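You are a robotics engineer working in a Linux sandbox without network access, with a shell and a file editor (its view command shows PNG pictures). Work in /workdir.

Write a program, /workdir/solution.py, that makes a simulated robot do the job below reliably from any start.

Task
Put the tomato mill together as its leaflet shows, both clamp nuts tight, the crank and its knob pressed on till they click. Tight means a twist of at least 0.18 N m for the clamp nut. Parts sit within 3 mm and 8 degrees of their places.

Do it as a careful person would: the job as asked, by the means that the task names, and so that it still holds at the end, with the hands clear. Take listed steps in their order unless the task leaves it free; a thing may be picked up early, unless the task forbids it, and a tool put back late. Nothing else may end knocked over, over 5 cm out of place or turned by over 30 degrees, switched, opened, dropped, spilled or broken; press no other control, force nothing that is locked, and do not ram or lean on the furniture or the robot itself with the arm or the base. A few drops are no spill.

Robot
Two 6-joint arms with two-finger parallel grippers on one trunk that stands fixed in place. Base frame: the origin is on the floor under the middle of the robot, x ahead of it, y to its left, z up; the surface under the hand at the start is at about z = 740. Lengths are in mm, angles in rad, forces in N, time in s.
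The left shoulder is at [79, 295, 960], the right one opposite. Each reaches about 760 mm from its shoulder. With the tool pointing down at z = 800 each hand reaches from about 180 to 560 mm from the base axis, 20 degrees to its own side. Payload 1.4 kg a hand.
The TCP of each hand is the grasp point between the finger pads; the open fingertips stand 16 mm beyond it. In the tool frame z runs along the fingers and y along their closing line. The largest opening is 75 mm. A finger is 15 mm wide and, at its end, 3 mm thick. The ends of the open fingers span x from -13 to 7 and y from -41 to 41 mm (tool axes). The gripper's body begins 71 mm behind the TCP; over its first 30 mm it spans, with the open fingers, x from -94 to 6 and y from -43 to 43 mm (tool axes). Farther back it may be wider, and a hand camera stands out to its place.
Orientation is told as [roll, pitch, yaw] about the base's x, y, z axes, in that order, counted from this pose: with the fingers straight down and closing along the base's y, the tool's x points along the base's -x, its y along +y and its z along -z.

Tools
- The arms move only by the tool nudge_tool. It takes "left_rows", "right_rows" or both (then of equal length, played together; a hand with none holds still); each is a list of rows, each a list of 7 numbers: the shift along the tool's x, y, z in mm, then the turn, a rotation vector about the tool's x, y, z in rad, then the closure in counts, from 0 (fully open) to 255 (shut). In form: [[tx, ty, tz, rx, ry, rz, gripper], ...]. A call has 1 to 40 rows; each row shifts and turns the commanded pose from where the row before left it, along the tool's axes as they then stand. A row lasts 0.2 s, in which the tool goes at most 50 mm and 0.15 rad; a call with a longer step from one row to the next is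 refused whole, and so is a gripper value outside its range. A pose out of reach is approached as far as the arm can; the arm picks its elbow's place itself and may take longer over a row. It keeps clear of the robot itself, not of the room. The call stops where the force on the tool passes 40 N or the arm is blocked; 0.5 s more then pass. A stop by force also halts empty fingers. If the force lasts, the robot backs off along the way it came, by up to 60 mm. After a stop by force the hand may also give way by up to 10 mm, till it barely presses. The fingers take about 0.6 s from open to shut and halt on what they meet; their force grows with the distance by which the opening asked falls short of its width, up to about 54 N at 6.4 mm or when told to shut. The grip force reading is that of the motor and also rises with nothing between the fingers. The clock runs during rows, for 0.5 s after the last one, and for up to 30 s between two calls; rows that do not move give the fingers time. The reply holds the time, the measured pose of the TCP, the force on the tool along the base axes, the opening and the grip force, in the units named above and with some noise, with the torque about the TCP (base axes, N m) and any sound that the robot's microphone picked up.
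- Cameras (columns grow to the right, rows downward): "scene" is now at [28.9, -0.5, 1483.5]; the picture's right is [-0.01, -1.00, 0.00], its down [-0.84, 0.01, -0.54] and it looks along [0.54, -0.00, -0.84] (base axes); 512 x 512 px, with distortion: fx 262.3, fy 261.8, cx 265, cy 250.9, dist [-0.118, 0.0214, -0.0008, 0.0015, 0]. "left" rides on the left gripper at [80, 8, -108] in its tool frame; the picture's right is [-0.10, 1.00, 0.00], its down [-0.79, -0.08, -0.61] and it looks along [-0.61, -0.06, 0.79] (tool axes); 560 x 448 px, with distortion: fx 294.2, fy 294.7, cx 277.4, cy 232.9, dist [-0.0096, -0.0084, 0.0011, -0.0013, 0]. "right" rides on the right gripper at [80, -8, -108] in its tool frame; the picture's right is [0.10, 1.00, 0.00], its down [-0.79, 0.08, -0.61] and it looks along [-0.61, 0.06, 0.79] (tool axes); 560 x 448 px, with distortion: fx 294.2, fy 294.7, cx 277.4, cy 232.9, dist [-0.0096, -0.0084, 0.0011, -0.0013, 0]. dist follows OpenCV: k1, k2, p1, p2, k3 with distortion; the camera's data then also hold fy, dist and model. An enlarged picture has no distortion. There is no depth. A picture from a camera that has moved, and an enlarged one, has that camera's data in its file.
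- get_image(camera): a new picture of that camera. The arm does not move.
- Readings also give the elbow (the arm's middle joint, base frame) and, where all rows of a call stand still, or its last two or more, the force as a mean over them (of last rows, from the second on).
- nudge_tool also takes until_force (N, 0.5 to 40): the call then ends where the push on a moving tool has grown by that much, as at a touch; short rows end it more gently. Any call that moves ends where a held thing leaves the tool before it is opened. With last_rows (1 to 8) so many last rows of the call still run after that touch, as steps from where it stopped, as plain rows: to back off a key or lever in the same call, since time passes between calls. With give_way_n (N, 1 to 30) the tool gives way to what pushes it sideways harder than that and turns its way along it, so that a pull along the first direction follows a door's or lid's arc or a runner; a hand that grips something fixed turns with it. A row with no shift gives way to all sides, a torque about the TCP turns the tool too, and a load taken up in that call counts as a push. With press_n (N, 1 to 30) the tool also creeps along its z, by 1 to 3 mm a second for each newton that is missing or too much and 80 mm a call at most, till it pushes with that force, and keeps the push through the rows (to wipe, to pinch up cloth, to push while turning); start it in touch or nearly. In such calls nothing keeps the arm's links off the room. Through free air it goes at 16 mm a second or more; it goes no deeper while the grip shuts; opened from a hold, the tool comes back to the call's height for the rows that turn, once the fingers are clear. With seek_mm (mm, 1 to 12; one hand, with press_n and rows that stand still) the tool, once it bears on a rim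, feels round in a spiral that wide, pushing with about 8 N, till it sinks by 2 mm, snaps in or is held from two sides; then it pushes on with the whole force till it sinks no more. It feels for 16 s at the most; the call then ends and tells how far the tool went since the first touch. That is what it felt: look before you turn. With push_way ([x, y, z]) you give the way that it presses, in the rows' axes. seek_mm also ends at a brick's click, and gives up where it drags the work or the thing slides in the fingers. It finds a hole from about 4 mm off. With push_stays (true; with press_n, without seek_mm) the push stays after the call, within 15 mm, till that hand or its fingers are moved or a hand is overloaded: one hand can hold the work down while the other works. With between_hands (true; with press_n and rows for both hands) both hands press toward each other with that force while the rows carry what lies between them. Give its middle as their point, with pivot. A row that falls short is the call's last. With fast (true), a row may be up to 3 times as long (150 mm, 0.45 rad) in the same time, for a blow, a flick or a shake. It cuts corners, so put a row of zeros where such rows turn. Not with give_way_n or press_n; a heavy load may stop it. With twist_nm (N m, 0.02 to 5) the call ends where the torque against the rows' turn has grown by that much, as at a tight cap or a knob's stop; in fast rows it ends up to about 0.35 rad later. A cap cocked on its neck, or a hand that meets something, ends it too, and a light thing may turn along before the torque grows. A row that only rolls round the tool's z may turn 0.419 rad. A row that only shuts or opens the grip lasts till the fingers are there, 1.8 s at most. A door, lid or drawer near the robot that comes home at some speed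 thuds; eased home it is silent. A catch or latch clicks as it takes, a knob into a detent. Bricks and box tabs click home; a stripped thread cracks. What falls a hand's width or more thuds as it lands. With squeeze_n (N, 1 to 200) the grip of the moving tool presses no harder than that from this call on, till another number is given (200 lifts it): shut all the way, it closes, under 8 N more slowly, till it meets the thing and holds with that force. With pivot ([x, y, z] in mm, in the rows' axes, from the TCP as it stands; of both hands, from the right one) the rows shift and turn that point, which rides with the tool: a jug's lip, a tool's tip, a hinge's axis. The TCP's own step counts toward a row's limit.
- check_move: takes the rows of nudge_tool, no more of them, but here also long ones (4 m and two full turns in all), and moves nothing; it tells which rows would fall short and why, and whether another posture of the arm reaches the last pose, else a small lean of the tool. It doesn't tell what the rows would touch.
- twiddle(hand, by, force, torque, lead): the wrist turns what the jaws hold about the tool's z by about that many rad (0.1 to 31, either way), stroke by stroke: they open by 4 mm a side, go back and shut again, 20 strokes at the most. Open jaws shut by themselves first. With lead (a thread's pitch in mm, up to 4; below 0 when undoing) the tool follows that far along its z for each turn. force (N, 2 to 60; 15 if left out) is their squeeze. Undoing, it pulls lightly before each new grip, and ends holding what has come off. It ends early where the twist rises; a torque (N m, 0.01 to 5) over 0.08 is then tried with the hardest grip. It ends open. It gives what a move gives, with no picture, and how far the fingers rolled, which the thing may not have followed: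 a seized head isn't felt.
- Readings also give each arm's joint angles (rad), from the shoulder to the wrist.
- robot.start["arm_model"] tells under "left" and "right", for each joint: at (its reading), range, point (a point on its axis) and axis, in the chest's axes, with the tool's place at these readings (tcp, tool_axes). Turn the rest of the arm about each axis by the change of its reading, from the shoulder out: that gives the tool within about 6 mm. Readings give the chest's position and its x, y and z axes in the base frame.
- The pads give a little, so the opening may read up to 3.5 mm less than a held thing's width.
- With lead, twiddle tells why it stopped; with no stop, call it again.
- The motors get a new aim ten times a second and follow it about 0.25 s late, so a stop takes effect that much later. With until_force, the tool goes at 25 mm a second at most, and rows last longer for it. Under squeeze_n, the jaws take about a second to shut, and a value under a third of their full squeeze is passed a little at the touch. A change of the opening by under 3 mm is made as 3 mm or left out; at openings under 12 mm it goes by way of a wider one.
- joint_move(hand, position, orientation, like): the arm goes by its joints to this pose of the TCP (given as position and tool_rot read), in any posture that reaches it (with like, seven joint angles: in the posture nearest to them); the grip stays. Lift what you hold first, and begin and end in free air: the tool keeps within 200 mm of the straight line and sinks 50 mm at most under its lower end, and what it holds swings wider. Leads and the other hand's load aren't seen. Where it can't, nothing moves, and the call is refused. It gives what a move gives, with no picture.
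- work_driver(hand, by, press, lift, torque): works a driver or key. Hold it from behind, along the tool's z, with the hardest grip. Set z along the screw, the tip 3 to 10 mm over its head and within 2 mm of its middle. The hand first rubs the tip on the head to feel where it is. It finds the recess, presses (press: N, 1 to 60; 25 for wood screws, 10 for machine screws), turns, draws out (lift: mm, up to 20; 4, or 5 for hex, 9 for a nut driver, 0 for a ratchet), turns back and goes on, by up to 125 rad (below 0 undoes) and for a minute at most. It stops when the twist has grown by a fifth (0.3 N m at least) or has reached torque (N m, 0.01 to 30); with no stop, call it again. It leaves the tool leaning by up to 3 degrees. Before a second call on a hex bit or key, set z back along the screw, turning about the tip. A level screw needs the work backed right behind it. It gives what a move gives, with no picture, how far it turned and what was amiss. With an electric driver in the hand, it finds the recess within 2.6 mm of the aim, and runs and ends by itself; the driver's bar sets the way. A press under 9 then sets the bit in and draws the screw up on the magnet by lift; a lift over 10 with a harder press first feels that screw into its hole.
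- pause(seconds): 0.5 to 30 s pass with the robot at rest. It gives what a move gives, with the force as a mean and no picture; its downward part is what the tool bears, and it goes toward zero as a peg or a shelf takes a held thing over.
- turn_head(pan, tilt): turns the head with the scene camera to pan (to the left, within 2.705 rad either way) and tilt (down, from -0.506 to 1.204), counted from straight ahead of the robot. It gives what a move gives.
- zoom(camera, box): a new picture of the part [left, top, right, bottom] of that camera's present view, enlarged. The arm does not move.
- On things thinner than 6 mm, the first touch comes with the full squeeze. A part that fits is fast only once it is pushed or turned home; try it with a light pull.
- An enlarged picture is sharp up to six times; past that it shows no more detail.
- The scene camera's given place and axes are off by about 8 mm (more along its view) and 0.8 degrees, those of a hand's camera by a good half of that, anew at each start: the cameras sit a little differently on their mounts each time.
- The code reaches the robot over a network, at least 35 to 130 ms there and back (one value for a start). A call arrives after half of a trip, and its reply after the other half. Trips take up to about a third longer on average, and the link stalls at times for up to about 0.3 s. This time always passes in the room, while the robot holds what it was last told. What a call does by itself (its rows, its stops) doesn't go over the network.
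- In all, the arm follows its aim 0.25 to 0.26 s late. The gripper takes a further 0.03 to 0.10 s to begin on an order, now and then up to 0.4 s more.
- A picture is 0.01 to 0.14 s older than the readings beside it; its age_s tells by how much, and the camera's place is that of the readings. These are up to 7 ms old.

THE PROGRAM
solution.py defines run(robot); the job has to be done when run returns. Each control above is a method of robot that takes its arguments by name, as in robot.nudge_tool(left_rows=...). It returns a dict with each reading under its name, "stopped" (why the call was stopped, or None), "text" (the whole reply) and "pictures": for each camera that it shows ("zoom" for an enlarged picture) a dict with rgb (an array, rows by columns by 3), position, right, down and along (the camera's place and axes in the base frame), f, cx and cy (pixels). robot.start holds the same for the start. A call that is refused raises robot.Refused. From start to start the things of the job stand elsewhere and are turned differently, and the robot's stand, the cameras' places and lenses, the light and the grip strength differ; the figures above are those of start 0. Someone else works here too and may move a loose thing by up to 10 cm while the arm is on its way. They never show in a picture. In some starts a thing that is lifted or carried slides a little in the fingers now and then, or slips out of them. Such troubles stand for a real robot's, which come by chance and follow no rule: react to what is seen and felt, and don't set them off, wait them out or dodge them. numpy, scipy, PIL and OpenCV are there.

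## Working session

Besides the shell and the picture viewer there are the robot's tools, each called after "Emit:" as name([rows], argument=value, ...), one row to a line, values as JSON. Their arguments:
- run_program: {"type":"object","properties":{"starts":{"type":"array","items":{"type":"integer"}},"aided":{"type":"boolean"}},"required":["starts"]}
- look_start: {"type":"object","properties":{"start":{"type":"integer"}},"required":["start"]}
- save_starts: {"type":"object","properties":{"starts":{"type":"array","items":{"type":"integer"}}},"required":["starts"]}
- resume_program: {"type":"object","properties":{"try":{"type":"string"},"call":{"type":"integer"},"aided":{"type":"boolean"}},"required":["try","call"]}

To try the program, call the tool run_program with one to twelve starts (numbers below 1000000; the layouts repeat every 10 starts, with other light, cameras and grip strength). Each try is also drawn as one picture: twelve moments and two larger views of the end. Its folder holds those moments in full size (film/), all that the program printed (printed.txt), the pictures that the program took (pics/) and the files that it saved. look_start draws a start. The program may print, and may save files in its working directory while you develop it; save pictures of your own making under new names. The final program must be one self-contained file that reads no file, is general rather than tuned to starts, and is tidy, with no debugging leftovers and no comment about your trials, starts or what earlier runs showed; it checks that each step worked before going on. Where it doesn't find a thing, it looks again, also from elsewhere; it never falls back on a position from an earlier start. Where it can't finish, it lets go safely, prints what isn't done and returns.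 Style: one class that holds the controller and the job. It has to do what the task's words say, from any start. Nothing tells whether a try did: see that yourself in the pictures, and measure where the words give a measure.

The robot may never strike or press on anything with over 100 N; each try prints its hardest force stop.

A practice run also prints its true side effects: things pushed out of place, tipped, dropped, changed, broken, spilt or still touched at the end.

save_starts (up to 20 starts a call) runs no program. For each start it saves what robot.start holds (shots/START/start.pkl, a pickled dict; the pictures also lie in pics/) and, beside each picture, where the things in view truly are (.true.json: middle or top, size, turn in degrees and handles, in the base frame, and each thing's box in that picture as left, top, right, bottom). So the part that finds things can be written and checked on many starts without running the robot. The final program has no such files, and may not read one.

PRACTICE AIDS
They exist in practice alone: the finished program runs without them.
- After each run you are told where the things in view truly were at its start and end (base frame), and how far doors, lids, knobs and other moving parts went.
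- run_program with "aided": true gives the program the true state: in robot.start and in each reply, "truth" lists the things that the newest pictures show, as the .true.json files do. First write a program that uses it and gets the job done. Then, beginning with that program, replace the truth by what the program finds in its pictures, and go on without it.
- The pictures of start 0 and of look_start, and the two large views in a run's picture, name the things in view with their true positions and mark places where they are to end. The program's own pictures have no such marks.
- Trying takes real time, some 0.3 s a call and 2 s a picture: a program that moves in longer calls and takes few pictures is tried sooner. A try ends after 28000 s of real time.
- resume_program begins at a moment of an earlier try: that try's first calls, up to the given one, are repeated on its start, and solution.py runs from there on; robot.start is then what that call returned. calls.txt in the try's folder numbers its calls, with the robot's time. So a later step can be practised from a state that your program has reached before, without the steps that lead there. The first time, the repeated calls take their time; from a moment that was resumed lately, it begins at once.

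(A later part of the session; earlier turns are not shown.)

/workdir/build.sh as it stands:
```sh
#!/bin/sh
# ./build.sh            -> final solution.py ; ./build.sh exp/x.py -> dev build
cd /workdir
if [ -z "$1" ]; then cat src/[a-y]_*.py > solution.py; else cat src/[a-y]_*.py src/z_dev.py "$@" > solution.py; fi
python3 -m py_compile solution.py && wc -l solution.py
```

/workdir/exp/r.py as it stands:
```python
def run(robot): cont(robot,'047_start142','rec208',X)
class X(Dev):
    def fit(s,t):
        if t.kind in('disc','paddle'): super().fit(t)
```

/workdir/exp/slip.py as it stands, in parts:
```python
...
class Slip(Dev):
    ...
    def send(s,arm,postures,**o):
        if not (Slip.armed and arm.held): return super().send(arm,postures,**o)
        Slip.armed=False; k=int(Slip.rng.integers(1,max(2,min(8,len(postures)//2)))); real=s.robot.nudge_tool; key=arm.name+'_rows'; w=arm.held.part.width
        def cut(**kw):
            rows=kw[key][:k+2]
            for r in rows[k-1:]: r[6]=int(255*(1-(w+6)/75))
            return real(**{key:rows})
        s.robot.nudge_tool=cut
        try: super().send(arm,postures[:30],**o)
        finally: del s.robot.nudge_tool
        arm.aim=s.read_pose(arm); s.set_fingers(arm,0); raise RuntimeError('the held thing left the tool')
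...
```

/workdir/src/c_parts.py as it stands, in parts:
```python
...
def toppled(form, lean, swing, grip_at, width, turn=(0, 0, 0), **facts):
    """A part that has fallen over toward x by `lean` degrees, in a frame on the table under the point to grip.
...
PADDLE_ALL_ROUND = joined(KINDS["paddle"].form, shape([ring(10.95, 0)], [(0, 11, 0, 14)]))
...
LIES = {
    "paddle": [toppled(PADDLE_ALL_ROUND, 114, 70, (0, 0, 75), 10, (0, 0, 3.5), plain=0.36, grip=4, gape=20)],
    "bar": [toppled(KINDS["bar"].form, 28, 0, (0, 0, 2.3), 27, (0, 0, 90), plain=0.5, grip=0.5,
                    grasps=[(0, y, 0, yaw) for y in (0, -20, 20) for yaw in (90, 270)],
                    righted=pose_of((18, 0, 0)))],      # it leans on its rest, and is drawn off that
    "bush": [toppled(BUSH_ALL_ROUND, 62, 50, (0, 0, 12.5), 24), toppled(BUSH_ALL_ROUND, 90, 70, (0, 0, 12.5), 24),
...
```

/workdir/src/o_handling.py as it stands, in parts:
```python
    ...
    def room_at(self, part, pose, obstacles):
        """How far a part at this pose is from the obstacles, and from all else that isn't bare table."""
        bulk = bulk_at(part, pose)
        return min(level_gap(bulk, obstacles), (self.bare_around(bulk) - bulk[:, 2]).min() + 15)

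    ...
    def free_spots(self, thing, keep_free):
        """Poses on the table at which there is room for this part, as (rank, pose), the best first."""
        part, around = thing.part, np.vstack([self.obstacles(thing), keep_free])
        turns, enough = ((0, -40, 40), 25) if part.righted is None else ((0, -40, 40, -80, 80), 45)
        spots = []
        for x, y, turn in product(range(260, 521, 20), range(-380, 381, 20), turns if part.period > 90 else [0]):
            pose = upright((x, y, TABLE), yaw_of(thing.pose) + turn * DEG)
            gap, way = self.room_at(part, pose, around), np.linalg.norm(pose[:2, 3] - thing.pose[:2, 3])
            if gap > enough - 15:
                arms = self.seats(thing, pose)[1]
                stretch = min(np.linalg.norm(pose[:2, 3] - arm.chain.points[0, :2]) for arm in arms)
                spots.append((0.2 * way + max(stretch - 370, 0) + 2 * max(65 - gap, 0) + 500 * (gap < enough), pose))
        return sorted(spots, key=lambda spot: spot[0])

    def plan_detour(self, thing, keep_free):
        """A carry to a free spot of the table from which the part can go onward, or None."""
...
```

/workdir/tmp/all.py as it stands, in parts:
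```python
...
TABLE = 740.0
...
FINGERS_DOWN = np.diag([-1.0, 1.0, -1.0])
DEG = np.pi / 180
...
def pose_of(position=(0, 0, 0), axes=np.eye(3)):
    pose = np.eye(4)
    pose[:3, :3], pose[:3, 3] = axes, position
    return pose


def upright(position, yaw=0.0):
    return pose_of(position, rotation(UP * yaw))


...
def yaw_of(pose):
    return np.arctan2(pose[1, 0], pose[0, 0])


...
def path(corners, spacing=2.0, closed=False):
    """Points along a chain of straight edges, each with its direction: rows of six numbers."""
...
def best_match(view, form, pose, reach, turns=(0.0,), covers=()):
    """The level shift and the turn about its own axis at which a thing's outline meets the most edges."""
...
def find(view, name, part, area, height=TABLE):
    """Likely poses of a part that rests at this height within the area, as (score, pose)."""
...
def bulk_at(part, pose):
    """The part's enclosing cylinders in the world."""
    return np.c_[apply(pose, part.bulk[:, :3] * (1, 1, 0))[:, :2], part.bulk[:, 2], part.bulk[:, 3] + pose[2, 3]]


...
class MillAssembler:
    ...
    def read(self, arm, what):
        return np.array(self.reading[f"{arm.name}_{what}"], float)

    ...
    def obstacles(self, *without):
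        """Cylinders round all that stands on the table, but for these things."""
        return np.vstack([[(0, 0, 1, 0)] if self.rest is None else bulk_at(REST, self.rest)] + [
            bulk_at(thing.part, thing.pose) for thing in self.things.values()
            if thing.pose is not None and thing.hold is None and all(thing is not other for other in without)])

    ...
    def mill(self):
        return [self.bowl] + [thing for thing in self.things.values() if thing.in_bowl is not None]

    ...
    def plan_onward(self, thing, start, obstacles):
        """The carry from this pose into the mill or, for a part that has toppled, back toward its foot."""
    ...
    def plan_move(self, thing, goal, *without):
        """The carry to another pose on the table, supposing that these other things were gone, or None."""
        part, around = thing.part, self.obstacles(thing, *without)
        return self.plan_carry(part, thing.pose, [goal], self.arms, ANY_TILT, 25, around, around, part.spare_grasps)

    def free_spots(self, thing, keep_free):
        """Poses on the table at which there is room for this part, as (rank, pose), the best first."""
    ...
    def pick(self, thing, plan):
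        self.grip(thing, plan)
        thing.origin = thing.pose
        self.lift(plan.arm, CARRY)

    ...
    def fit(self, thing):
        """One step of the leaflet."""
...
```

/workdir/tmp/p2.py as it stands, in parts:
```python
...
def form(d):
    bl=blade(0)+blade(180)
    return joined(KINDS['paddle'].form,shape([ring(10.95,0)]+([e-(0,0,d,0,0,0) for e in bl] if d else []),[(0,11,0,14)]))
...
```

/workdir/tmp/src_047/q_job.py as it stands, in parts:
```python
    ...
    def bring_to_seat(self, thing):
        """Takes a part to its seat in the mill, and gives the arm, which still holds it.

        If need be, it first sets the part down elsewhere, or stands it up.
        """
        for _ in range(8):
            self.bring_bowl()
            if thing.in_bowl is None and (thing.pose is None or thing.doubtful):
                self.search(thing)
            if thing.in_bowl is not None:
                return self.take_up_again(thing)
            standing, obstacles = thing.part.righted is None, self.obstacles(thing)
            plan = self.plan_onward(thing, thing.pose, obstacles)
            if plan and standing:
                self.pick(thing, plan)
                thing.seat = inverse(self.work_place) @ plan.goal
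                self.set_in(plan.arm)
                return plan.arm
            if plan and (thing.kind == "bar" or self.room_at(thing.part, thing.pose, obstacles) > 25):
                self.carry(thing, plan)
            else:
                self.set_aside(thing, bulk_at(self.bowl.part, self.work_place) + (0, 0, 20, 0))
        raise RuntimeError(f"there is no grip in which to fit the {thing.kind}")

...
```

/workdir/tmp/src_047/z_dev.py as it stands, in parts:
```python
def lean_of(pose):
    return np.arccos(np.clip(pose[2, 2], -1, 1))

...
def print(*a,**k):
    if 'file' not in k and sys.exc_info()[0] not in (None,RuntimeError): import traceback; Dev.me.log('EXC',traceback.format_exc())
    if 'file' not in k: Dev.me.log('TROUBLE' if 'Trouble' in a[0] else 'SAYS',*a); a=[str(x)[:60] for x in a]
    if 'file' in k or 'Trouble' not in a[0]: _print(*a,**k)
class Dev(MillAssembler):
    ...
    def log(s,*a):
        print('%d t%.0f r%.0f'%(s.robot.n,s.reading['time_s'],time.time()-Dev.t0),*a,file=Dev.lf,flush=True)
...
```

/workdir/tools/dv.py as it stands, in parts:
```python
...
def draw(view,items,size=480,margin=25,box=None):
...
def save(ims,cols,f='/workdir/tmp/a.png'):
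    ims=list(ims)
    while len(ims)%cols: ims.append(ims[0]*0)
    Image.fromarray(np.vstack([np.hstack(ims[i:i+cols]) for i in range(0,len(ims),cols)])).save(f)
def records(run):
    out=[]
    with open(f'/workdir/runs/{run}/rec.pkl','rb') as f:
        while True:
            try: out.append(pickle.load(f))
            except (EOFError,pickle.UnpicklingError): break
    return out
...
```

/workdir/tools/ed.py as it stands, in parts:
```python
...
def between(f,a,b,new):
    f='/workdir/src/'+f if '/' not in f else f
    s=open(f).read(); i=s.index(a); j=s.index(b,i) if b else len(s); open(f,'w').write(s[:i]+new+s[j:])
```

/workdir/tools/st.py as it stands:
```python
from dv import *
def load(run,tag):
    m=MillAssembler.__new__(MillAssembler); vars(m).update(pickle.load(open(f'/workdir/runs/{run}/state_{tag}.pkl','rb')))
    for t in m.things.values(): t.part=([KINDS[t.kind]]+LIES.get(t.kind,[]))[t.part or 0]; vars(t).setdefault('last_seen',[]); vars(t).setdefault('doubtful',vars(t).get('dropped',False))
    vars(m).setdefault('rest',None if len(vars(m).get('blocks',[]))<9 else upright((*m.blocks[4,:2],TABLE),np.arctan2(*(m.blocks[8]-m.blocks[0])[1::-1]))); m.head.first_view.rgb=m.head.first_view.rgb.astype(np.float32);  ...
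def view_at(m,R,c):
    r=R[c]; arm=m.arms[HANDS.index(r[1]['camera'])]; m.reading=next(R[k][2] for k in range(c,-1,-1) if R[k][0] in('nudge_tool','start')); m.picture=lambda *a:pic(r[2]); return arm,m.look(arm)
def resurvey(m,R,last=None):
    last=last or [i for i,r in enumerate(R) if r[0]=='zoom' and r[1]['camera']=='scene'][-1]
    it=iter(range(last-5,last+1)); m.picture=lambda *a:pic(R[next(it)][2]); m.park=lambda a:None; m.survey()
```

```bash
cd /workdir; W=175 tools/l 048 | grep "PICK\|FOUND\|PULL\|TROUBLE\|fit paddle\|hold ch"; W=400 tools/l 048 | grep -o "F \[[^]]*\]" | tr -d 'F[]' | awk '{f=sqrt($1*$1+$2*$2+$3*$3); if(f>m)m=f} END{print "max F",m}'
```

```text
15 t464 FOUND paddle [467 647 -272 -92] None lie 0 []
22 t492 FOUND paddle [506 686 -218 -38] [525.5 -119.1 740.0] y179.4 l0.0 lie 114 [(0.58, 114)]
22 t492 PULL from [403.5 -1.2 740.7] y-87.9 l0.0
38 t536 PULL to [346.9 38.8 740.7] y-87.0 l0.0
38 t536 PICK paddle right [525.5 -119.1 740.0] y179.4 l0.0 tool [521.8 -119.1 761.1] y-0.6 l30.0 goal [400.0 -220.0 740.0] y139.4 l0.0 cost 22.7
52 t563 hold change [0.02 0.29 -1.02 0.11 -0.52 -0.05]
58 t573 PULL from [346.9 38.8 740.7] y-87.0 l0.0
70 t590 PULL to [381.9 4.8 740.7] y-88.2 l0.0
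74 t593 FOUND paddle [312 492 -311 -131] [404.3 -222.8 740.0] y138.7 l0.0 lie 114 [(0.47, 114)]
74 t593 PICK paddle right [404.3 -222.8 740.0] y138.7 l0.0 tool [403.3 -221.9 761.1] y138.7 l15.0 goal [420.0 -220.0 740.0] y58.7 l0.0 cost 50.7
83 t620 hold change [0.00 0.00 0.00 0.00 0.00 0.00]
93 t632 FOUND paddle [329 509 -310 -130] [418.2 -220.7 740.0] y59.0 l0.0 lie 114 [(0.59, 114)]
93 t632 PICK paddle right [418.2 -220.7 740.0] y59.0 l0.0 tool [418.4 -220.3 760.5] y59.0 l5.0 goal [424.0 -210.9 820.2] y59.0 l70.0 cost 11.3
104 t662 hold change [2.63 0.40 -1.48 0.30 0.05 -0.21]
114 t675 FOUND paddle [335 515 -301 -121] [382.4 -271.0 740.0] y75.2 l0.0 lie 0 [(0.9, 0)]
114 t675 fit paddle [382.4 -271.0 740.0] y75.2 l0.0 share 0.77 n269
114 t675 PICK paddle right [382.4 -271.0 740.0] y75.2 l0.0 tool [381.6 -270.6 818.9] y-24.8 l10.0 goal [381.9 4.8 786.7] y-178.2 l0.0 cost 6.6
117 t693 fit paddle [382.5 -272.5 740.0] y75.1 l0.0 share 0.65 n288
127 t708 fit paddle [12.9 0.5 77.0] y80.2 l170.8 share 0.71 n264
127 t708 hold change [0.28 0.46 -0.32 0.02 -0.59 0.07]
144 t724 fit paddle [380.8 7.8 786.7] y-177.3 l0.0 share 0.44 n288
max F 5.42771
```

View /workdir/runs/048_start142/film.png

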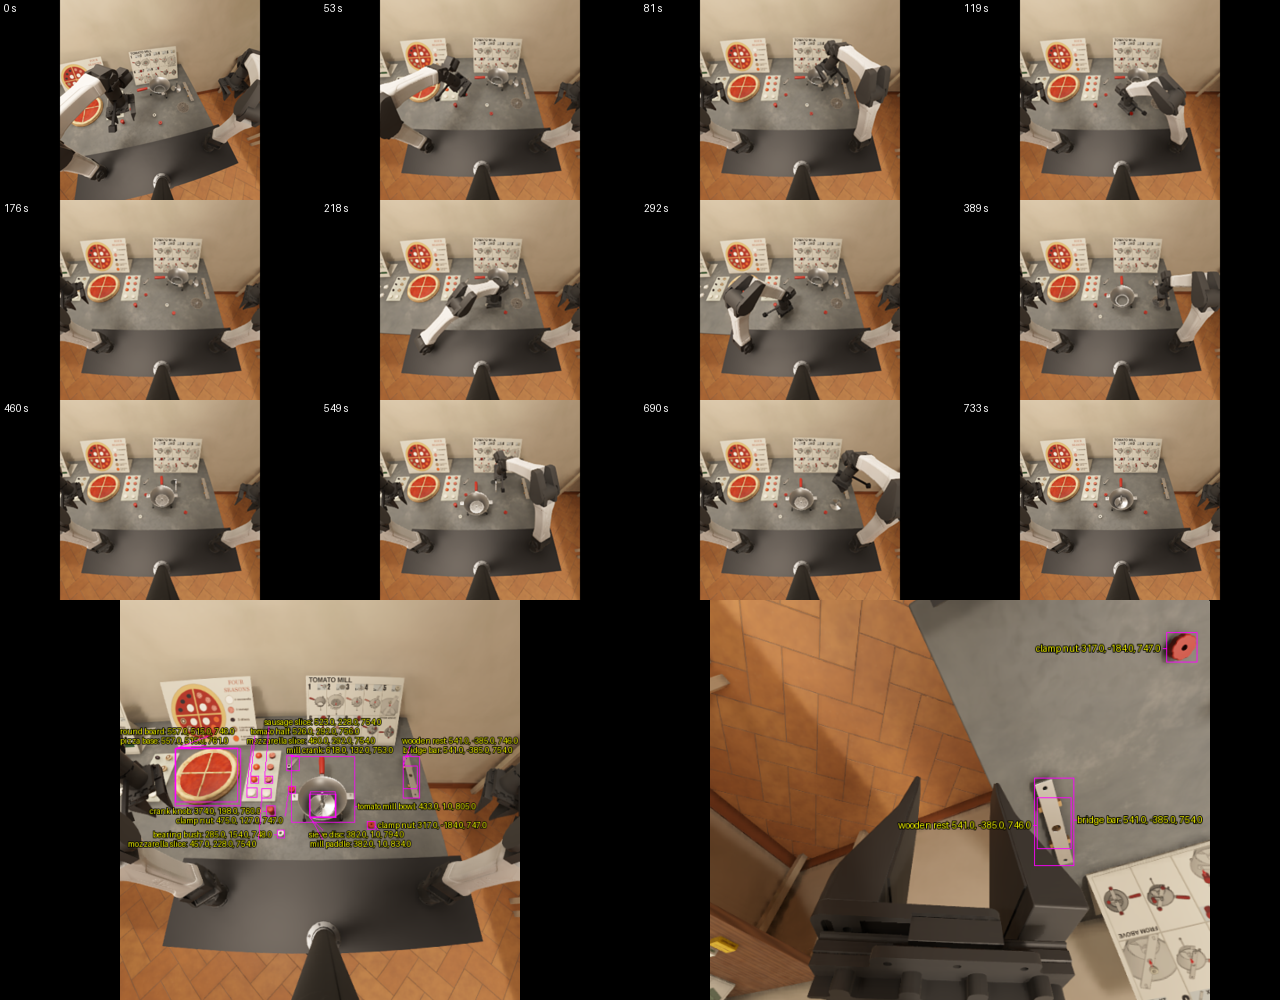

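```bash
cd /workdir && cat > exp/pad.py <<'EOF'
Slip.todo={'paddle':3}
def _fit(s,t):
    if t.kind in ('disc','paddle'): Dev.fit(s,t)
Slip.fit=_fit
EOF
sed 's/k=int(Slip.rng.integers(1,max(2,min(8,len(postures)\/\/2))))/k=int(Slip.rng.integers(3,max(4,min(9,len(postures)*2\/\/3))))/' exp/slip.py > exp/slip2.py; diff exp/slip.py exp/slip2.py | wc -l; ./build.sh exp/slip2.py exp/pad.py
```

```text
4
2121 solution.py
```

Emit:
run_program(starts=[153,154,155,156,157,158], aided=true)

```text
start 153: the program ran to its end; ended at 667 s after 284 calls; force stops 0; side effects: none; picture: runs/049_start153/film.png
truly, at the start (base frame, mm): tomato mill bowl middle [582.0, 24.0, 805.0], turned -90.0 degrees; sieve disc middle [356.0, -114.0, 751.0], turned -100.0 degrees; mill paddle middle [651.0, -195.0, 789.0], turned 110.0 degrees; bridge bar middle [456.0, -231.0, 754.0], turned -6.0 degrees; bearing bush middle [392.0, 41.0, 748.0], turned 104.0 degrees; clamp nut middle [420.0, -17.0, 747.0], turned 80.0 degrees; clamp nut middle [503.0, 220.0, 747.0], turned -34.0 degrees; mill crank middle [579.0, 225.0, 753.0], turned -80.0 degrees; crank knob middle [410.0, 213.0, 760.0], turned 64.0 degrees; wooden rest middle [456.0, -231.0, 746.0], turned -6.0 degrees; mozzarella slice middle [507.0, 328.0, 754.0], turned -90.0 degrees; mozzarella slice middle [510.0, 392.0, 754.0], turned 90.0 degrees
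truly, at the end (base frame, mm): tomato mill bowl middle [453.0, 13.0, 805.0], turned -177.0 degrees; sieve disc middle [404.0, 10.0, 794.0], turned -58.0 degrees; mill paddle middle [404.0, 11.0, 834.0], turned -177.0 degrees; bridge bar middle [456.0, -231.0, 754.0], turned -6.0 degrees; bearing bush middle [319.0, 185.0, 748.0], turned 122.0 degrees; clamp nut middle [304.0, -153.0, 747.0], turned -10.0 degrees; clamp nut middle [503.0, 220.0, 747.0], turned -34.0 degrees; mill crank middle [579.0, 225.0, 753.0], turned -80.0 degrees; crank knob middle [410.0, 213.0, 760.0], turned 64.0 degrees; mozzarella slice middle [510.0, 392.0, 754.0], turned 90.0 degrees; mozzarella slice middle [507.0, 328.0, 754.0], turned -90.0 degrees; wooden rest middle [456.0, -231.0, 746.0], turned -6.0 degrees; tomato half middle [576.0, 392.0, 756.0], turned 127.0 degrees; sausage slice middle [573.0, 328.0, 754.0], turned -53.0 degrees; prep board middle [607.0, 360.0, 744.0], turned -90.0 degrees
Not fitted: bar, bush, nut 1, nut 2, crank, knob.

start 154: the program ran to its end; ended at 619 s after 249 calls; force stops 0; side effects: none; picture: runs/049_start154/film.png
truly, at the start (base frame, mm): tomato mill bowl middle [513.0, 34.0, 805.0], turned -88.0 degrees; sieve disc middle [336.0, -206.0, 751.0], turned 138.0 degrees; mill paddle middle [559.0, -204.0, 789.0], turned 93.0 degrees; bridge bar middle [625.0, -310.0, 754.0], turned 11.0 degrees; bearing bush middle [362.0, 132.0, 748.0], turned 27.0 degrees; clamp nut middle [261.0, 101.0, 747.0], turned 179.0 degrees; clamp nut middle [329.0, -12.0, 747.0], turned 25.0 degrees; mill crank middle [530.0, 234.0, 753.0], turned 95.0 degrees; crank knob middle [425.0, 242.0, 760.0], turned 149.0 degrees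; mozzarella slice middle [457.0, 328.0, 754.0], turned -90.0 degrees; mozzarella slice middle [460.0, 392.0, 754.0], turned 90.0 degrees; sausage slice middle [523.0, 328.0, 754.0], turned -53.0 degrees; tomato half middle [526.0, 392.0, 756.0], turned 127.0 degrees; prep board middle [557.0, 360.0, 744.0], turned -90.0 degrees; sausage slice middle [589.0, 328.0, 754.0], turned -16.0 degrees
truly, at the end (base frame, mm): tomato mill bowl middle [445.0, 3.0, 805.0], turned -178.0 degrees; sieve disc middle [394.0, 2.0, 794.0], turned 160.0 degrees; mill paddle middle [393.0, 2.0, 834.0], turned -178.0 degrees; bridge bar middle [625.0, -310.0, 754.0], turned 11.0 degrees; bearing bush middle [331.0, 198.0, 748.0], turned 48.0 degrees; clamp nut middle [261.0, 101.0, 747.0], turned 179.0 degrees; clamp nut middle [261.0, -67.0, 747.0], turned 25.0 degrees; mill crank middle [530.0, 234.0, 753.0], turned 95.0 degrees; crank knob middle [425.0, 242.0, 760.0], turned 149.0 degrees; mozzarella slice middle [460.0, 392.0, 754.0], turned 90.0 degrees; mozzarella slice middle [457.0, 328.0, 754.0], turned -90.0 degrees; tomato half middle [526.0, 392.0, 756.0], turned 127.0 degrees; sausage slice middle [523.0, 328.0, 754.0], turned -53.0 degrees; prep board middle [557.0, 360.0, 744.0], turned -90.0 degrees; pizza base middle [557.0, 615.0, 761.0], turned -90.0 degrees; tomato half middle [592.0, 392.0, 756.0], turned 164.0 degrees
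Not fitted: bar, bush, nut 1, nut 2, crank, knob.

start 155: the program ran to its end; ended at 921 s after 274 calls; force stops 0; side effects: none; picture: runs/049_start155/film.png
truly, at the start (base frame, mm): tomato mill bowl middle [582.0, 74.0, 805.0], turned -90.0 degrees; sieve disc middle [497.0, -145.0, 751.0], turned -3.0 degrees; mill paddle middle [642.0, -142.0, 789.0], turned 105.0 degrees; bridge bar middle [528.0, -260.0, 754.0], turned 12.0 degrees; bearing bush middle [326.0, 221.0, 748.0], turned 157.0 degrees; clamp nut middle [426.0, -23.0, 747.0], turned -63.0 degrees; clamp nut middle [554.0, 261.0, 747.0], turned 21.0 degrees; mill crank middle [321.0, 142.0, 753.0], turned 41.0 degrees; crank knob middle [435.0, 239.0, 760.0], turned 33.0 degrees; wooden rest middle [528.0, -260.0, 746.0], turned 12.0 degrees; mozzarella slice middle [507.0, 378.0, 754.0], turned -90.0 degrees; mozzarella slice middle [510.0, 442.0, 754.0], turned 90.0 degrees
truly, at the end (base frame, mm): tomato mill bowl middle [452.0, 14.0, 805.0], turned -177.0 degrees; sieve disc middle [401.0, 12.0, 794.0], turned 20.0 degrees; mill paddle middle [565.0, -191.0, 763.0], turned -125.0 degrees; bridge bar middle [297.0, -195.0, 742.0], turned 48.0 degrees; bearing bush middle [326.0, 221.0, 748.0], turned 157.0 degrees; clamp nut middle [360.0, -213.0, 747.0], turned -53.0 degrees; clamp nut middle [554.0, 261.0, 747.0], turned 21.0 degrees; mill crank middle [321.0, 142.0, 753.0], turned 41.0 degrees; crank knob middle [435.0, 239.0, 760.0], turned 33.0 degrees; mozzarella slice middle [510.0, 442.0, 754.0], turned 90.0 degrees; mozzarella slice middle [507.0, 378.0, 754.0], turned -90.0 degrees; tomato half middle [576.0, 442.0, 756.0], turned 127.0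 degrees; sausage slice middle [573.0, 378.0, 754.0], turned -53.0 degrees; wooden rest middle [528.0, -260.0, 746.0], turned 12.0 degrees; prep board middle [607.0, 410.0, 744.0], turned -90.0 degrees
Not fitted: paddle, bar, bush, nut 1, nut 2, crank, knob.

start 156: the program ran to its end; ended at 644 s after 269 calls; force stops 0; side effects: none; picture: runs/049_start156/film.png
truly, at the start (base frame, mm): tomato mill bowl middle [561.0, -27.0, 805.0], turned -91.0 degrees; sieve disc middle [321.0, -267.0, 751.0], turned 54.0 degrees; mill paddle middle [579.0, -245.0, 789.0], turned -15.0 degrees; bridge bar middle [554.0, -357.0, 754.0], turned 7.0 degrees; bearing bush middle [374.0, -96.0, 748.0], turned 47.0 degrees; clamp nut middle [433.0, 182.0, 747.0], turned -14.0 degrees; clamp nut middle [331.0, 168.0, 747.0], turned 14.0 degrees; mill crank middle [549.0, 189.0, 753.0], turned 138.0 degrees; crank knob middle [361.0, 38.0, 760.0], turned -49.0 degrees; mozzarella slice middle [457.0, 278.0, 754.0], turned -90.0 degrees; mozzarella slice middle [460.0, 342.0, 754.0], turned 90.0 degrees; sausage slice middle [523.0, 278.0, 754.0], turned -53.0 degrees; tomato half middle [526.0, 342.0, 756.0], turned 127.0 degrees; prep board middle [557.0, 310.0, 744.0], turned -90.0 degrees; sausage slice middle [589.0, 278.0, 754.0], turned -16.0 degrees; tomato half middle [592.0, 342.0, 756.0], turned 164.0 degrees
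truly, at the end (base frame, mm): tomato mill bowl middle [452.0, 11.0, 805.0], turned -178.0 degrees; sieve disc middle [401.0, 10.0, 794.0], turned 57.0 degrees; mill paddle middle [401.0, 10.0, 834.0], turned 2.0 degrees; bridge bar middle [554.0, -357.0, 754.0], turned 7.0 degrees; bearing bush middle [419.0, -197.0, 748.0], turned -61.0 degrees; clamp nut middle [433.0, 182.0, 747.0], turned -14.0 degrees; clamp nut middle [331.0, 168.0, 747.0], turned 14.0 degrees; mill crank middle [549.0, 189.0, 753.0], turned 138.0 degrees; crank knob middle [258.0, 123.0, 760.0], turned -79.0 degrees; mozzarella slice middle [460.0, 342.0, 754.0], turned 90.0 degrees; mozzarella slice middle [457.0, 278.0, 754.0], turned -90.0 degrees; tomato half middle [526.0, 342.0, 756.0], turned 127.0 degrees; wooden rest middle [554.0, -357.0, 746.0], turned 7.0 degrees; sausage slice middle [523.0, 278.0, 754.0], turned -53.0 degrees; pizza base middle [557.0, 565.0, 761.0], turned -90.0 degrees; round board middle [557.0, 565.0, 746.0], turned 90.0 degrees
Not fitted: bar, bush, nut 1, nut 2, crank, knob.

start 157: the program ran to its end; ended at 633 s after 269 calls; force stops 0; side effects: none; picture: runs/049_start157/film.png
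truly, at the start (base frame, mm): tomato mill bowl middle [532.0, 74.0, 805.0], turned -90.0 degrees; sieve disc middle [460.0, -149.0, 751.0], turned 1.0 degrees; mill paddle middle [594.0, -140.0, 789.0], turned 94.0 degrees; bridge bar middle [503.0, -265.0, 754.0], turned -6.0 degrees; bearing bush middle [330.0, 104.0, 748.0], turned -74.0 degrees; clamp nut middle [645.0, 276.0, 747.0], turned -99.0 degrees; clamp nut middle [575.0, 254.0, 747.0], turned 171.0 degrees; mill crank middle [464.0, 294.0, 753.0], turned -28.0 degrees; crank knob middle [375.0, 231.0, 760.0], turned 8.0 degrees; wooden rest middle [503.0, -265.0, 746.0], turned -6.0 degrees; mozzarella slice middle [457.0, 378.0, 754.0], turned -90.0 degrees; mozzarella slice middle [460.0, 442.0, 754.0], turned 90.0 degrees; tomato half middle [526.0, 442.0, 756.0], turned 127.0 degrees
truly, at the end (base frame, mm): tomato mill bowl middle [447.0, 4.0, 805.0], turned -178.0 degrees; sieve disc middle [396.0, 3.0, 794.0], turned 13.0 degrees; mill paddle middle [397.0, 3.0, 834.0], turned -178.0 degrees; bridge bar middle [503.0, -265.0, 754.0], turned -6.0 degrees; bearing bush middle [299.0, 175.0, 748.0], turned -56.0 degrees; clamp nut middle [645.0, 276.0, 747.0], turned -99.0 degrees; clamp nut middle [575.0, 254.0, 747.0], turned 171.0 degrees; mill crank middle [464.0, 294.0, 753.0], turned -28.0 degrees; crank knob middle [375.0, 231.0, 760.0], turned 8.0 degrees; mozzarella slice middle [460.0, 442.0, 754.0], turned 90.0 degrees; mozzarella slice middle [457.0, 378.0, 754.0], turned -90.0 degrees; tomato half middle [526.0, 442.0, 756.0], turned 127.0 degrees; sausage slice middle [523.0, 378.0, 754.0], turned -53.0 degrees; prep board middle [557.0, 410.0, 744.0], turned -90.0 degrees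; wooden rest middle [503.0, -265.0, 746.0], turned -6.0 degrees; tomato half middle [592.0, 442.0, 756.0], turned 164.0 degrees
Not fitted: bar, bush, nut 1, nut 2, crank, knob.

start 158: the program ran to its end; ended at 629 s after 251 calls; force stops 0; side effects: none; picture: runs/049_start158/film.png
truly, at the start (base frame, mm): tomato mill bowl middle [546.0, 24.0, 805.0], turned -98.0 degrees; sieve disc middle [305.0, -207.0, 751.0], turned 6.0 degrees; mill paddle middle [651.0, -219.0, 789.0], turned -1.0 degrees; bridge bar middle [500.0, -315.0, 754.0], turned -10.0 degrees; bearing bush middle [367.0, 46.0, 748.0], turned 6.0 degrees; clamp nut middle [349.0, 98.0, 747.0], turned 57.0 degrees; clamp nut middle [382.0, -113.0, 747.0], turned -53.0 degrees; mill crank middle [603.0, 228.0, 753.0], turned -39.0 degrees; crank knob middle [269.0, 97.0, 760.0], turned -65.0 degrees; mozzarella slice middle [457.0, 328.0, 754.0], turned -90.0 degrees; wooden rest middle [500.0, -315.0, 746.0], turned -10.0 degrees; sausage slice middle [523.0, 328.0, 754.0], turned -53.0 degrees; mozzarella slice middle [460.0, 392.0, 754.0], turned 90.0 degrees
truly, at the end (base frame, mm): tomato mill bowl middle [456.0, 5.0, 805.0], turned -177.0 degrees; sieve disc middle [405.0, 4.0, 794.0], turned -12.0 degrees; mill paddle middle [404.0, 4.0, 834.0], turned 3.0 degrees; bridge bar middle [500.0, -315.0, 754.0], turned -10.0 degrees; bearing bush middle [419.0, 221.0, 748.0], turned 104.0 degrees; clamp nut middle [337.0, 201.0, 747.0], turned 97.0 degrees; clamp nut middle [425.0, -197.0, 747.0], turned -2.0 degrees; mill crank middle [603.0, 228.0, 753.0], turned -39.0 degrees; crank knob middle [269.0, 97.0, 760.0], turned -65.0 degrees; mozzarella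 slice middle [460.0, 392.0, 754.0], turned 90.0 degrees; mozzarella slice middle [457.0, 328.0, 754.0], turned -90.0 degrees; wooden rest middle [500.0, -315.0, 746.0], turned -10.0 degrees; tomato half middle [526.0, 392.0, 756.0], turned 127.0 degrees; sausage slice middle [523.0, 328.0, 754.0], turned -53.0 degrees; prep board middle [557.0, 360.0, 744.0], turned -90.0 degrees; pizza base middle [557.0, 615.0, 761.0], turned -90.0 degrees
Not fitted: bar, bush, nut 1, nut 2, crank, knob.
```

```bash
cd /workdir; tools/t 049 | cut -c1-330; grep -c "FOUND paddle.*lie 114" runs/049*/log.txt | tr '\n' ' '; echo; W=165 tools/l 049_start155 130 230 | grep "PICK\|FOUND\|PULL\|TROUBLE" | tail -12
```

```text
049_start153 | 42 discL | 60 bushL !!63 the bush isn't where it was.!! | 78 bushL | 95 nutR | 119 PULL | 131 discL 0 ok | 162 paddleR thud !!176 SLIP!! | 191 paddleR thud !!201 SLIP!! | 216 paddleR thud !!226 SLIP!! | 241 paddleR 0 ok END t667 r1632
049_start154 | 42 nutL !!45 the nut isn't where it was.!! | 56 bushL | 81 PULL | 95 discR -0 ok | 127 paddleR thud !!137 SLIP!! | 152 paddleR !!165 SLIP!! | 180 paddleR thud !!193 SLIP!! | 208 paddleR -0 ok END t619 r1513
049_start155 | 42 nutR | 64 PULL | 80 discR -1 ok | 114 paddleR !!126 SLIP!! | 150 barR | 166 paddleR !!169 the paddle isn't where it was.!! !!193 the paddle can't be set aside.!! !!208 the paddle can't be set aside.!! !!223 the paddle can't be set aside.!! !!238 the paddle can't be set aside.!! !!253 the paddle can't be set asi
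049_start156 | 42 knobL | 57 bushR | 80 PULL | 95 discR !!107 SLIP!! | 122 discR 0 ok | 151 paddleR thud !!164 SLIP!! | 179 paddleR !!189 SLIP!! | 204 paddleR thud !!217 SLIP!! | 232 paddleR -0 ok END t644 r1593
049_start157 | 42 bushL !!45 the bush isn't where it was.!! | 60 bushL | 76 discR | 101 PULL | 114 discR 0 ok | 144 paddleR thud !!154 SLIP!! | 169 paddleR thud !!182 SLIP!! | 197 paddleR thud !!210 SLIP!! | 225 paddleR -1 ok END t633 r1531
049_start158 | 42 nutL | 57 bushL | 72 nutR | 95 PULL | 108 discR -1 ok | 136 paddleR thud !!148 SLIP!! | 163 paddleR !!172 SLIP!! | 187 paddleR thud !!200 SLIP!! | 215 paddleR -1 ok END t629 r1497
runs/049_start153/log.txt:0 runs/049_start154/log.txt:0 runs/049_start155/log.txt:7 runs/049_start156/log.txt:0 runs/049_start157/log.txt:0 runs/049_start158/log.txt:0 
141 t314 FOUND paddle [460 640 -158 22] None lie 0 []
150 t358 FOUND paddle [513 693 -311 -131] [544.8 -239.9 740.0] y-146.9 l0.0 lie 114 [(0.4, 114)]
150 t358 PICK bar right [529.6 -265.6 752.0] y8.0 l0.0 tool [528.8 -265.7 768.9] y8.0 l10.0 goal [300.0 -200.0 740.0] y48.0 l0.0 cost 51.3
166 t408 PICK paddle right [544.8 -239.9 740.0] y-146.9 l0.0 tool [540.5 -242.7 760.8] y33.1 l35.0 goal [440.0 -260.0 740.0] y-106.9 l0.0 cost 22.3
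169 t428 TROUBLE Trouble: the paddle isn't where it was.
184 t472 FOUND paddle [455 635 -330 -150] None lie 0 []
193 t514 FOUND paddle [512 692 -264 -84] [556.5 -218.0 740.0] y-115.6 l0.0 lie 114 [(0.64, 114)]
193 t514 TROUBLE Trouble: the paddle can't be set aside.
208 t587 FOUND paddle [466 646 -308 -128] [556.1 -218.5 740.0] y-115.6 l0.0 lie 114 [(0.53, 114)]
208 t587 TROUBLE Trouble: the paddle can't be set aside.
223 t661 FOUND paddle [466 646 -308 -128] [556.0 -218.5 740.0] y-115.8 l0.0 lie 114 [(0.55, 114)]
223 t661 TROUBLE Trouble: the paddle can't be set aside.
```

```bash
cd /workdir && cat > tmp/p4.py <<'EOF'
import sys,re; sys.path.insert(0,'/workdir/tools')
from st import *
m=load('049_start155','rec209'); t=m.things['paddle']
show=lambda p:p and (p.arm.name,round(p.cost),'yaw',round(yaw_of(p.pick@pose_of(axes=FINGERS_DOWN))/DEG),'tilt',round(lean_of(p.pick@pose_of(axes=FINGERS_DOWN))/DEG),'goal',p.goal[:2,3].round().tolist(),round(yaw_of(p.goal)/DEG))
kf=bulk_at(m.bowl.part,m.work_place)+(0,0,20,0)
print('onward',show(m.plan_onward(t,t.pose,m.obstacles(t))),'move',show(m.plan_move(t,t.pose)))
S=m.free_spots(t,kf); print(len(S))
for r,p in S[:25]: print(round(r),p[:2,3],round(yaw_of(p)/DEG),show(m.plan_move(t,p)),'|',show(m.plan_onward(t,p,m.obstacles(t))))
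print('movable',[(p[:2,3].tolist(),round(yaw_of(p)/DEG)) for r,p in S if m.plan_move(t,p)][:20])
EOF
python3 tmp/p4.py | cut -c1-200
```

```text
onward None move ('right', 38, 'yaw', 64, 'tilt', 30, 'goal', [556.0, -218.0], -116)
132
113 [360. 300.] -36 None | None
113 [380. 320.] -36 None | None
115 [360. 320.] -76 None | ('left', 36, 'yaw', -76, 'tilt', 15, 'goal', [363.0, 309.0], -76)
115 [360. 320.] -36 None | None
116 [340. 320.] -116 None | ('left', 28, 'yaw', 64, 'tilt', 35, 'goal', [335.0, 310.0], -116)
116 [340. 320.] -76 None | ('left', 36, 'yaw', -76, 'tilt', 20, 'goal', [343.0, 309.0], -76)
116 [340. 320.] -36 None | ('left', 38, 'yaw', -36, 'tilt', 25, 'goal', [349.0, 313.0], -36)
117 [380. 320.] -76 None | ('left', 36, 'yaw', -76, 'tilt', 10, 'goal', [383.0, 309.0], -76)
117 [380. 340.] -36 None | ('left', 38, 'yaw', -36, 'tilt', 20, 'goal', [389.0, 333.0], -36)
117 [280. 300.] -116 None | None
118 [320. 320.] -116 None | ('left', 33, 'yaw', 64, 'tilt', 25, 'goal', [315.0, 310.0], -116)
118 [320. 320.] -156 None | None
118 [360. 340.] -76 None | ('left', 40, 'yaw', -76, 'tilt', 20, 'goal', [363.0, 329.0], -76)
118 [360. 340.] -36 None | None
118 [380. 340.] -76 None | ('left', 95, 'yaw', 104, 'tilt', 30, 'goal', [383.0, 329.0], -76)
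119 [320. 320.] -76 None | ('left', 38, 'yaw', -76, 'tilt', 20, 'goal', [323.0, 309.0], -76)
119 [300. 320.] -116 None | None
119 [300. 320.] -156 None | None
120 [340. 340.] -76 None | ('left', 34, 'yaw', -76, 'tilt', 20, 'goal', [343.0, 329.0], -76)
120 [340. 340.] -36 None | ('left', 33, 'yaw', -36, 'tilt', 25, 'goal', [349.0, 333.0], -36)
120 [340. 340.] -116 None | ('left', 84, 'yaw', 64, 'tilt', 35, 'goal', [335.0, 330.0], -116)
121 [280. 320.] -116 None | None
121 [320. 340.] -116 None | None
121 [320. 340.] -156 None | None
123 [320. 340.] -76 None | ('left', 43, 'yaw', -76, 'tilt', 25, 'goal', [323.0, 329.0], -76)
movable [([420.0, -240.0], -116), ([440.0, -240.0], -116)]
```

```bash
cd /workdir && cat > tmp/e.py <<'EOF'
import sys; sys.path.insert(0,'tools')
from ed import *
between('o_handling.py','    def plan_detour(','    # ------------------------------------------------------------ picking up','''    def plan_detour(self, thing, keep_free):
        """A carry to a free spot of the table, if it can be to one from which the part can go onward, or None."""
        later = np.vstack([self.obstacles(thing, *self.mill()), bulk_at(self.bowl.part, self.work_place)])
        spots, plans = self.free_spots(thing, keep_free) if self.plan_move(thing, thing.pose) else [], []
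        for rank, pose in spots:
            onward = self.plan_onward(thing, pose, later)
            plan = onward and self.plan_move(thing, pose)
            if plan:
                plans.append((plan.cost + onward.cost + 0.1 * rank, plan))
            if len(plans) == 6:
                break
        if plans:
            return min(plans, key=lambda entry: entry[0])[1]
        return next(filter(None, (self.plan_move(thing, pose) for _, pose in spots)), None)

''')
EOF
python3 tmp/e.py; cat > tmp/p4.py <<'EOF'
import sys,re; sys.path.insert(0,'/workdir/tools')
from st import *
m=load('049_start155','rec209'); t=m.things['paddle']
show=lambda p:p and (p.arm.name,round(p.cost),'yaw',round(yaw_of(p.pick@pose_of(axes=FINGERS_DOWN))/DEG),'tilt',round(lean_of(p.pick@pose_of(axes=FINGERS_DOWN))/DEG),'goal',p.goal[:2,3].round().tolist(),round(yaw_of(p.goal)/DEG))
kf=bulk_at(m.bowl.part,m.work_place)+(0,0,20,0)
for k in range(4):
    o=m.plan_onward(t,t.pose,m.obstacles(t)); room=m.room_at(t.part,t.pose,m.obstacles(t)); print('onward',show(o),'room',round(room))
    if o and room>25: break
    d=m.plan_detour(t,kf); print('detour',show(d)); t.pose=d.goal
EOF
python3 tmp/p4.py | cut -c1-200
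```

```text
onward None room 12
detour ('right', 29, 'yaw', 64, 'tilt', 30, 'goal', [420.0, -240.0], -116)
onward None room 40
detour ('right', 23, 'yaw', 64, 'tilt', 35, 'goal', [420.0, -240.0], -116)
onward None room 40
detour ('right', 23, 'yaw', 64, 'tilt', 35, 'goal', [420.0, -240.0], -116)
onward None room 40
detour ('right', 23, 'yaw', 64, 'tilt', 35, 'goal', [420.0, -240.0], -116)
```

```bash
cd /workdir && cat > tmp/e.py <<'EOF'
import sys; sys.path.insert(0,'tools')
from ed import *
old=open('tmp/src_047/o_handling.py').read(); a='    def plan_detour('; b='    # ------------------------------------------------------------ picking up'
between('o_handling.py',a,b,old[old.index(a):old.index(b)])
EOF
python3 tmp/e.py; cp src/o_handling.py tmp/o_keep.py; sed -i 's/if gap > enough - 15:/if gap > 10:/' src/o_handling.py; python3 tmp/p4.py 2>&1 | cut -c1-200 | tail -8; cp tmp/o_keep.py src/o_handling.py
```

```text
onward None room 12
detour ('right', 30, 'yaw', 64, 'tilt', 30, 'goal', [400.0, -260.0], -116)
onward ('right', 53, 'yaw', 64, 'tilt', 40, 'goal', [395.0, -270.0], -116) room 19
detour ('right', 25, 'yaw', 64, 'tilt', 35, 'goal', [400.0, -260.0], -116)
onward ('right', 53, 'yaw', 64, 'tilt', 40, 'goal', [395.0, -270.0], -116) room 19
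detour ('right', 25, 'yaw', 64, 'tilt', 35, 'goal', [400.0, -260.0], -116)
onward ('right', 53, 'yaw', 64, 'tilt', 40, 'goal', [395.0, -270.0], -116) room 19
detour ('right', 25, 'yaw', 64, 'tilt', 35, 'goal', [400.0, -260.0], -116)
```

```bash
cd /workdir && sed -i 's/if gap > enough - 15:/if gap > 0.4 * enough:/' src/o_handling.py && sed -i 's/self.room_at(thing.part, thing.pose, obstacles) > 25/self.room_at(thing.part, thing.pose, obstacles) > 15/' src/q_job.py && echo "def run(robot): cont(robot,'049_start155','rec209',X)
class X(Dev):
    def fit(s,t):
        if t.kind in('disc','paddle','bar'): super().fit(t)" > exp/r.py; ./build.sh exp/cont.py exp/r.py
```

```text
2102 solution.py
```

Emit:
resume_program(try="049_start155", call=209, aided=true)

```text
start 155: the program ran to its end; ended at 3032 s after 510 calls; force stops 0; side effects: none; picture: runs/050_start155/film.png
truly, at the start (base frame, mm): tomato mill bowl middle [582.0, 74.0, 805.0], turned -90.0 degrees; sieve disc middle [497.0, -145.0, 751.0], turned -3.0 degrees; mill paddle middle [642.0, -142.0, 789.0], turned 105.0 degrees; bridge bar middle [528.0, -260.0, 754.0], turned 12.0 degrees; bearing bush middle [326.0, 221.0, 748.0], turned 157.0 degrees; clamp nut middle [426.0, -23.0, 747.0], turned -63.0 degrees; clamp nut middle [554.0, 261.0, 747.0], turned 21.0 degrees; mill crank middle [321.0, 142.0, 753.0], turned 41.0 degrees; crank knob middle [435.0, 239.0, 760.0], turned 33.0 degrees; wooden rest middle [528.0, -260.0, 746.0], turned 12.0 degrees; mozzarella slice middle [507.0, 378.0, 754.0], turned -90.0 degrees; mozzarella slice middle [510.0, 442.0, 754.0], turned 90.0 degrees
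truly, at the end (base frame, mm): tomato mill bowl middle [452.0, 14.0, 805.0], turned -177.0 degrees; sieve disc middle [401.0, 12.0, 794.0], turned 20.0 degrees; mill paddle middle [293.0, 318.0, 763.0], turned -49.0 degrees; bridge bar middle [297.0, -195.0, 742.0], turned 48.0 degrees; bearing bush middle [326.0, 221.0, 748.0], turned 157.0 degrees; clamp nut middle [360.0, -213.0, 747.0], turned -53.0 degrees; clamp nut middle [554.0, 261.0, 747.0], turned 21.0 degrees; mill crank middle [321.0, 142.0, 753.0], turned 41.0 degrees; crank knob middle [435.0, 239.0, 760.0], turned 33.0 degrees; mozzarella slice middle [510.0, 442.0, 754.0], turned 90.0 degrees; mozzarella slice middle [507.0, 378.0, 754.0], turned -90.0 degrees; tomato half middle [576.0, 442.0, 756.0], turned 127.0 degrees; sausage slice middle [573.0, 378.0, 754.0], turned -53.0 degrees; wooden rest middle [528.0, -260.0, 746.0], turned 12.0 degrees; prep board middle [607.0, 410.0, 744.0], turned -90.0 degrees
Not fitted: paddle, bar, bush, nut 1, nut 2, crank, knob.
```

```bash
cd /workdir; W=165 tools/l 050 | grep "PICK\|FOUND\|PULL\|TROUBLE" | head -14;  W=165 tools/l 050 | grep "PICK\|TROUBLE" | tail -9
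```

```text
15 t662 FOUND paddle [466 646 -308 -128] [556.2 -218.2 740.0] y-115.7 l0.0 lie 114 [(0.56, 114)]
15 t662 PICK paddle right [556.2 -218.2 740.0] y-115.7 l0.0 tool [554.6 -221.5 761.1] y64.3 l30.0 goal [400.0 -260.0 740.0] y-115.7 l0.0 cost 29.6
35 t719 FOUND paddle [311 491 -350 -170] None lie 0 []
44 t748 FOUND paddle [512 692 -264 -84] None lie 0 []
48 t759 FOUND paddle [467 647 -314 -134] None lie 0 []
52 t771 FOUND paddle [470 650 -247 -67] None lie 0 []
56 t785 FOUND paddle [389 569 -383 -203] None lie 0 []
60 t802 FOUND paddle [482 662 -361 -181] None lie 0 []
64 t818 FOUND paddle [435 615 -365 -185] None lie 0 []
69 t838 FOUND paddle [442 622 -25 155] None lie 0 []
74 t858 FOUND paddle [442 622 -145 35] None lie 0 []
74 t858 TROUBLE Trouble: the paddle isn't to be found.
89 t896 FOUND paddle [311 491 -350 -170] None lie 0 []
98 t922 FOUND paddle [350 530 -319 -139] None lie 0 []
74 t858 TROUBLE Trouble: the paddle isn't to be found.
114 t967 PICK paddle right [402.6 -259.3 740.0] y-123.5 l0.0 tool [399.0 -264.7 760.4] y56.5 l40.0 goal [300.0 280.0 740.0] y-83.5 l0.0 cost 44.0
174 t1151 TROUBLE Trouble: the paddle isn't to be found.
229 t1452 TROUBLE Trouble: the paddle isn't to be found.
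284 t1750 TROUBLE Trouble: the paddle isn't to be found.
339 t2068 TROUBLE Trouble: the paddle isn't to be found.
394 t2383 TROUBLE Trouble: the paddle isn't to be found.
449 t2706 TROUBLE Trouble: the paddle isn't to be found.
504 t3004 TROUBLE Trouble: the paddle isn't to be found.
```

```bash
cd /workdir && W=165 tools/l 050 114 175 | grep "FOUND" | head -4; cat > tmp/p5.py <<'EOF'
import sys,re; sys.path.insert(0,'/workdir/tools')
from st import *
run='050_start155'; R=records(run); m=load(run,'rec175'); P=LIES['paddle'][0]; P.plain=0; L=open(f'/workdir/runs/{run}/log.txt').read(); ims=[]
C=[(int(c),[float(x) for x in a.split()]) for c,a in re.findall(r'^(\d+) .*FOUND paddle \[([^\]]*)\]',L,re.M)]
c2=next(c for c,a in C if c>114)
for c,guess in ((35,(402,-259,-122)),(89,(402,-259,-122)),(c2,(300,282,-84))):
    a=dict(C)[c]; v=view_at(m,R,c)[1]; t0=time.time(); f=max(find(v,'paddle',P,a,TABLE),key=lambda x:x[0])
    p,s=best_match(v,P.form,upright((*guess[:2],TABLE),guess[2]*DEG),15,np.arange(-15,15.1,1.5)*DEG)
    print(c,'find %.2f'%f[0],f[1][:2,3],round(yaw_of(f[1])/DEG),'%.0fs'%(time.time()-t0),'local %.2f'%s,p[:2,3],round(yaw_of(p)/DEG))
    ims.append(draw(v,[(P.form,p)],480,60))
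save(ims,3)
EOF
timeout 300 python3 tmp/p5.py
```

```text
114 t967 FOUND paddle [352 532 -274 -94] [402.6 -259.3 740.0] y-123.5 l0.0 lie 114 [(0.39, 114)]
136 t1022 FOUND paddle [212 392 196 376] None lie 0 []
144 t1044 FOUND paddle [350 530 -319 -139] None lie 0 []
148 t1054 FOUND paddle [309 489 -355 -175] None lie 0 []
35 find 0.36 [ 401.87 -260.01] -124 16s local 0.35 [ 402.   -260.47] -124
89 find 0.36 [ 401.86 -259.46] -124 13s local 0.37 [ 402.   -259.75] -124
136 find 0.24 [303.25 291.02] -80 13s local 0.26 [299.25 290.22] -84
```

View /workdir/tmp/a.png

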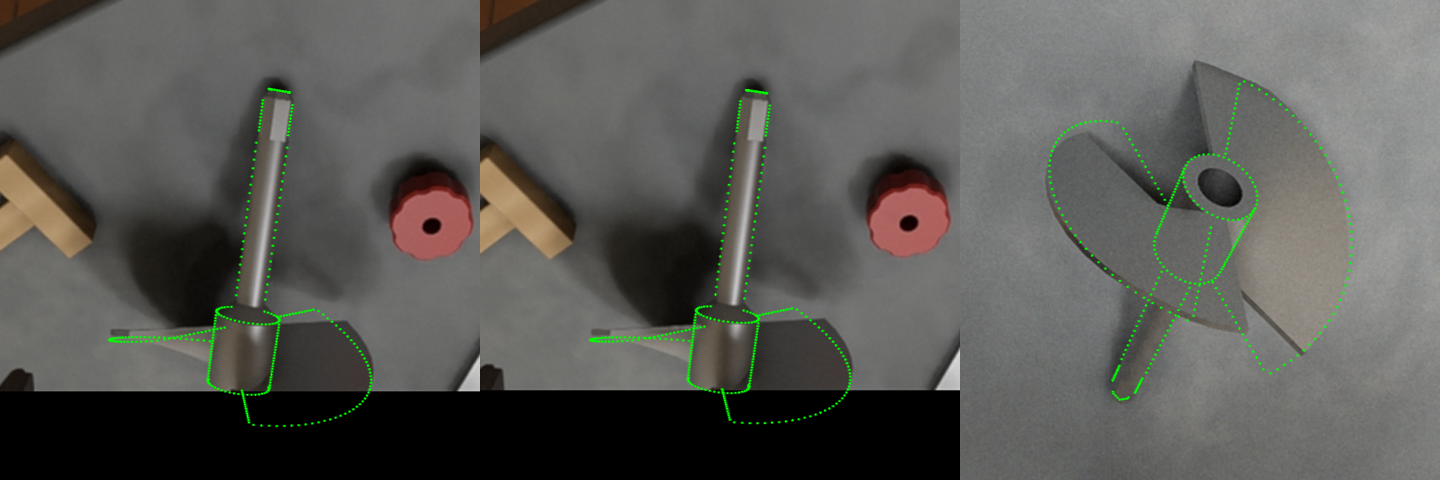

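```bash
cd /workdir && cat > tmp/p5.py <<'EOF'
import sys,re; sys.path.insert(0,'/workdir/tools')
from st import *
run='050_start155'; R=records(run); m=load(run,'rec175')
V=[(view_at(m,R,c)[1],g) for c,g in ((15,(556,-218,-116)),(35,(402,-260,-124)),(114,(402,-260,-124)),(136,(299,290,-84)))]
for roll in range(-45,31,5):
    P=toppled(PADDLE_ALL_ROUND,114,70,(0,0,75),10,(0,0,roll))
    print(roll,np.array([best_match(v,P.form,upright((*g[:2],TABLE),g[2]*DEG),5,np.arange(-3,3.1,1.5)*DEG)[1] for v,g in V]),'%.1f'%P.form.lie[2,3])
EOF
timeout 300 python3 tmp/p5.py
```

```text
-45 [0.33 0.29 0.31 0.2 ] 43.9
-40 [0.34 0.28 0.31 0.22] 43.6
-35 [0.36 0.29 0.31 0.22] 43.5
-30 [0.36 0.31 0.31 0.26] 43.3
-25 [0.36 0.36 0.34 0.28] 43.1
-20 [0.36 0.44 0.39 0.32] 43.0
-15 [0.38 0.49 0.43 0.39] 42.9
-10 [0.43 0.4  0.44 0.33] 42.9
-5 [0.47 0.36 0.42 0.29] 42.8
0 [0.51 0.36 0.39 0.26] 42.8
5 [0.52 0.34 0.37 0.23] 42.7
10 [0.46 0.3  0.33 0.25] 44.7
15 [0.42 0.25 0.32 0.24] 46.5
20 [0.31 0.23 0.3  0.25] 48.0
25 [0.29 0.24 0.27 0.21] 49.2
30 [0.3  0.23 0.25 0.21] 50.1
```

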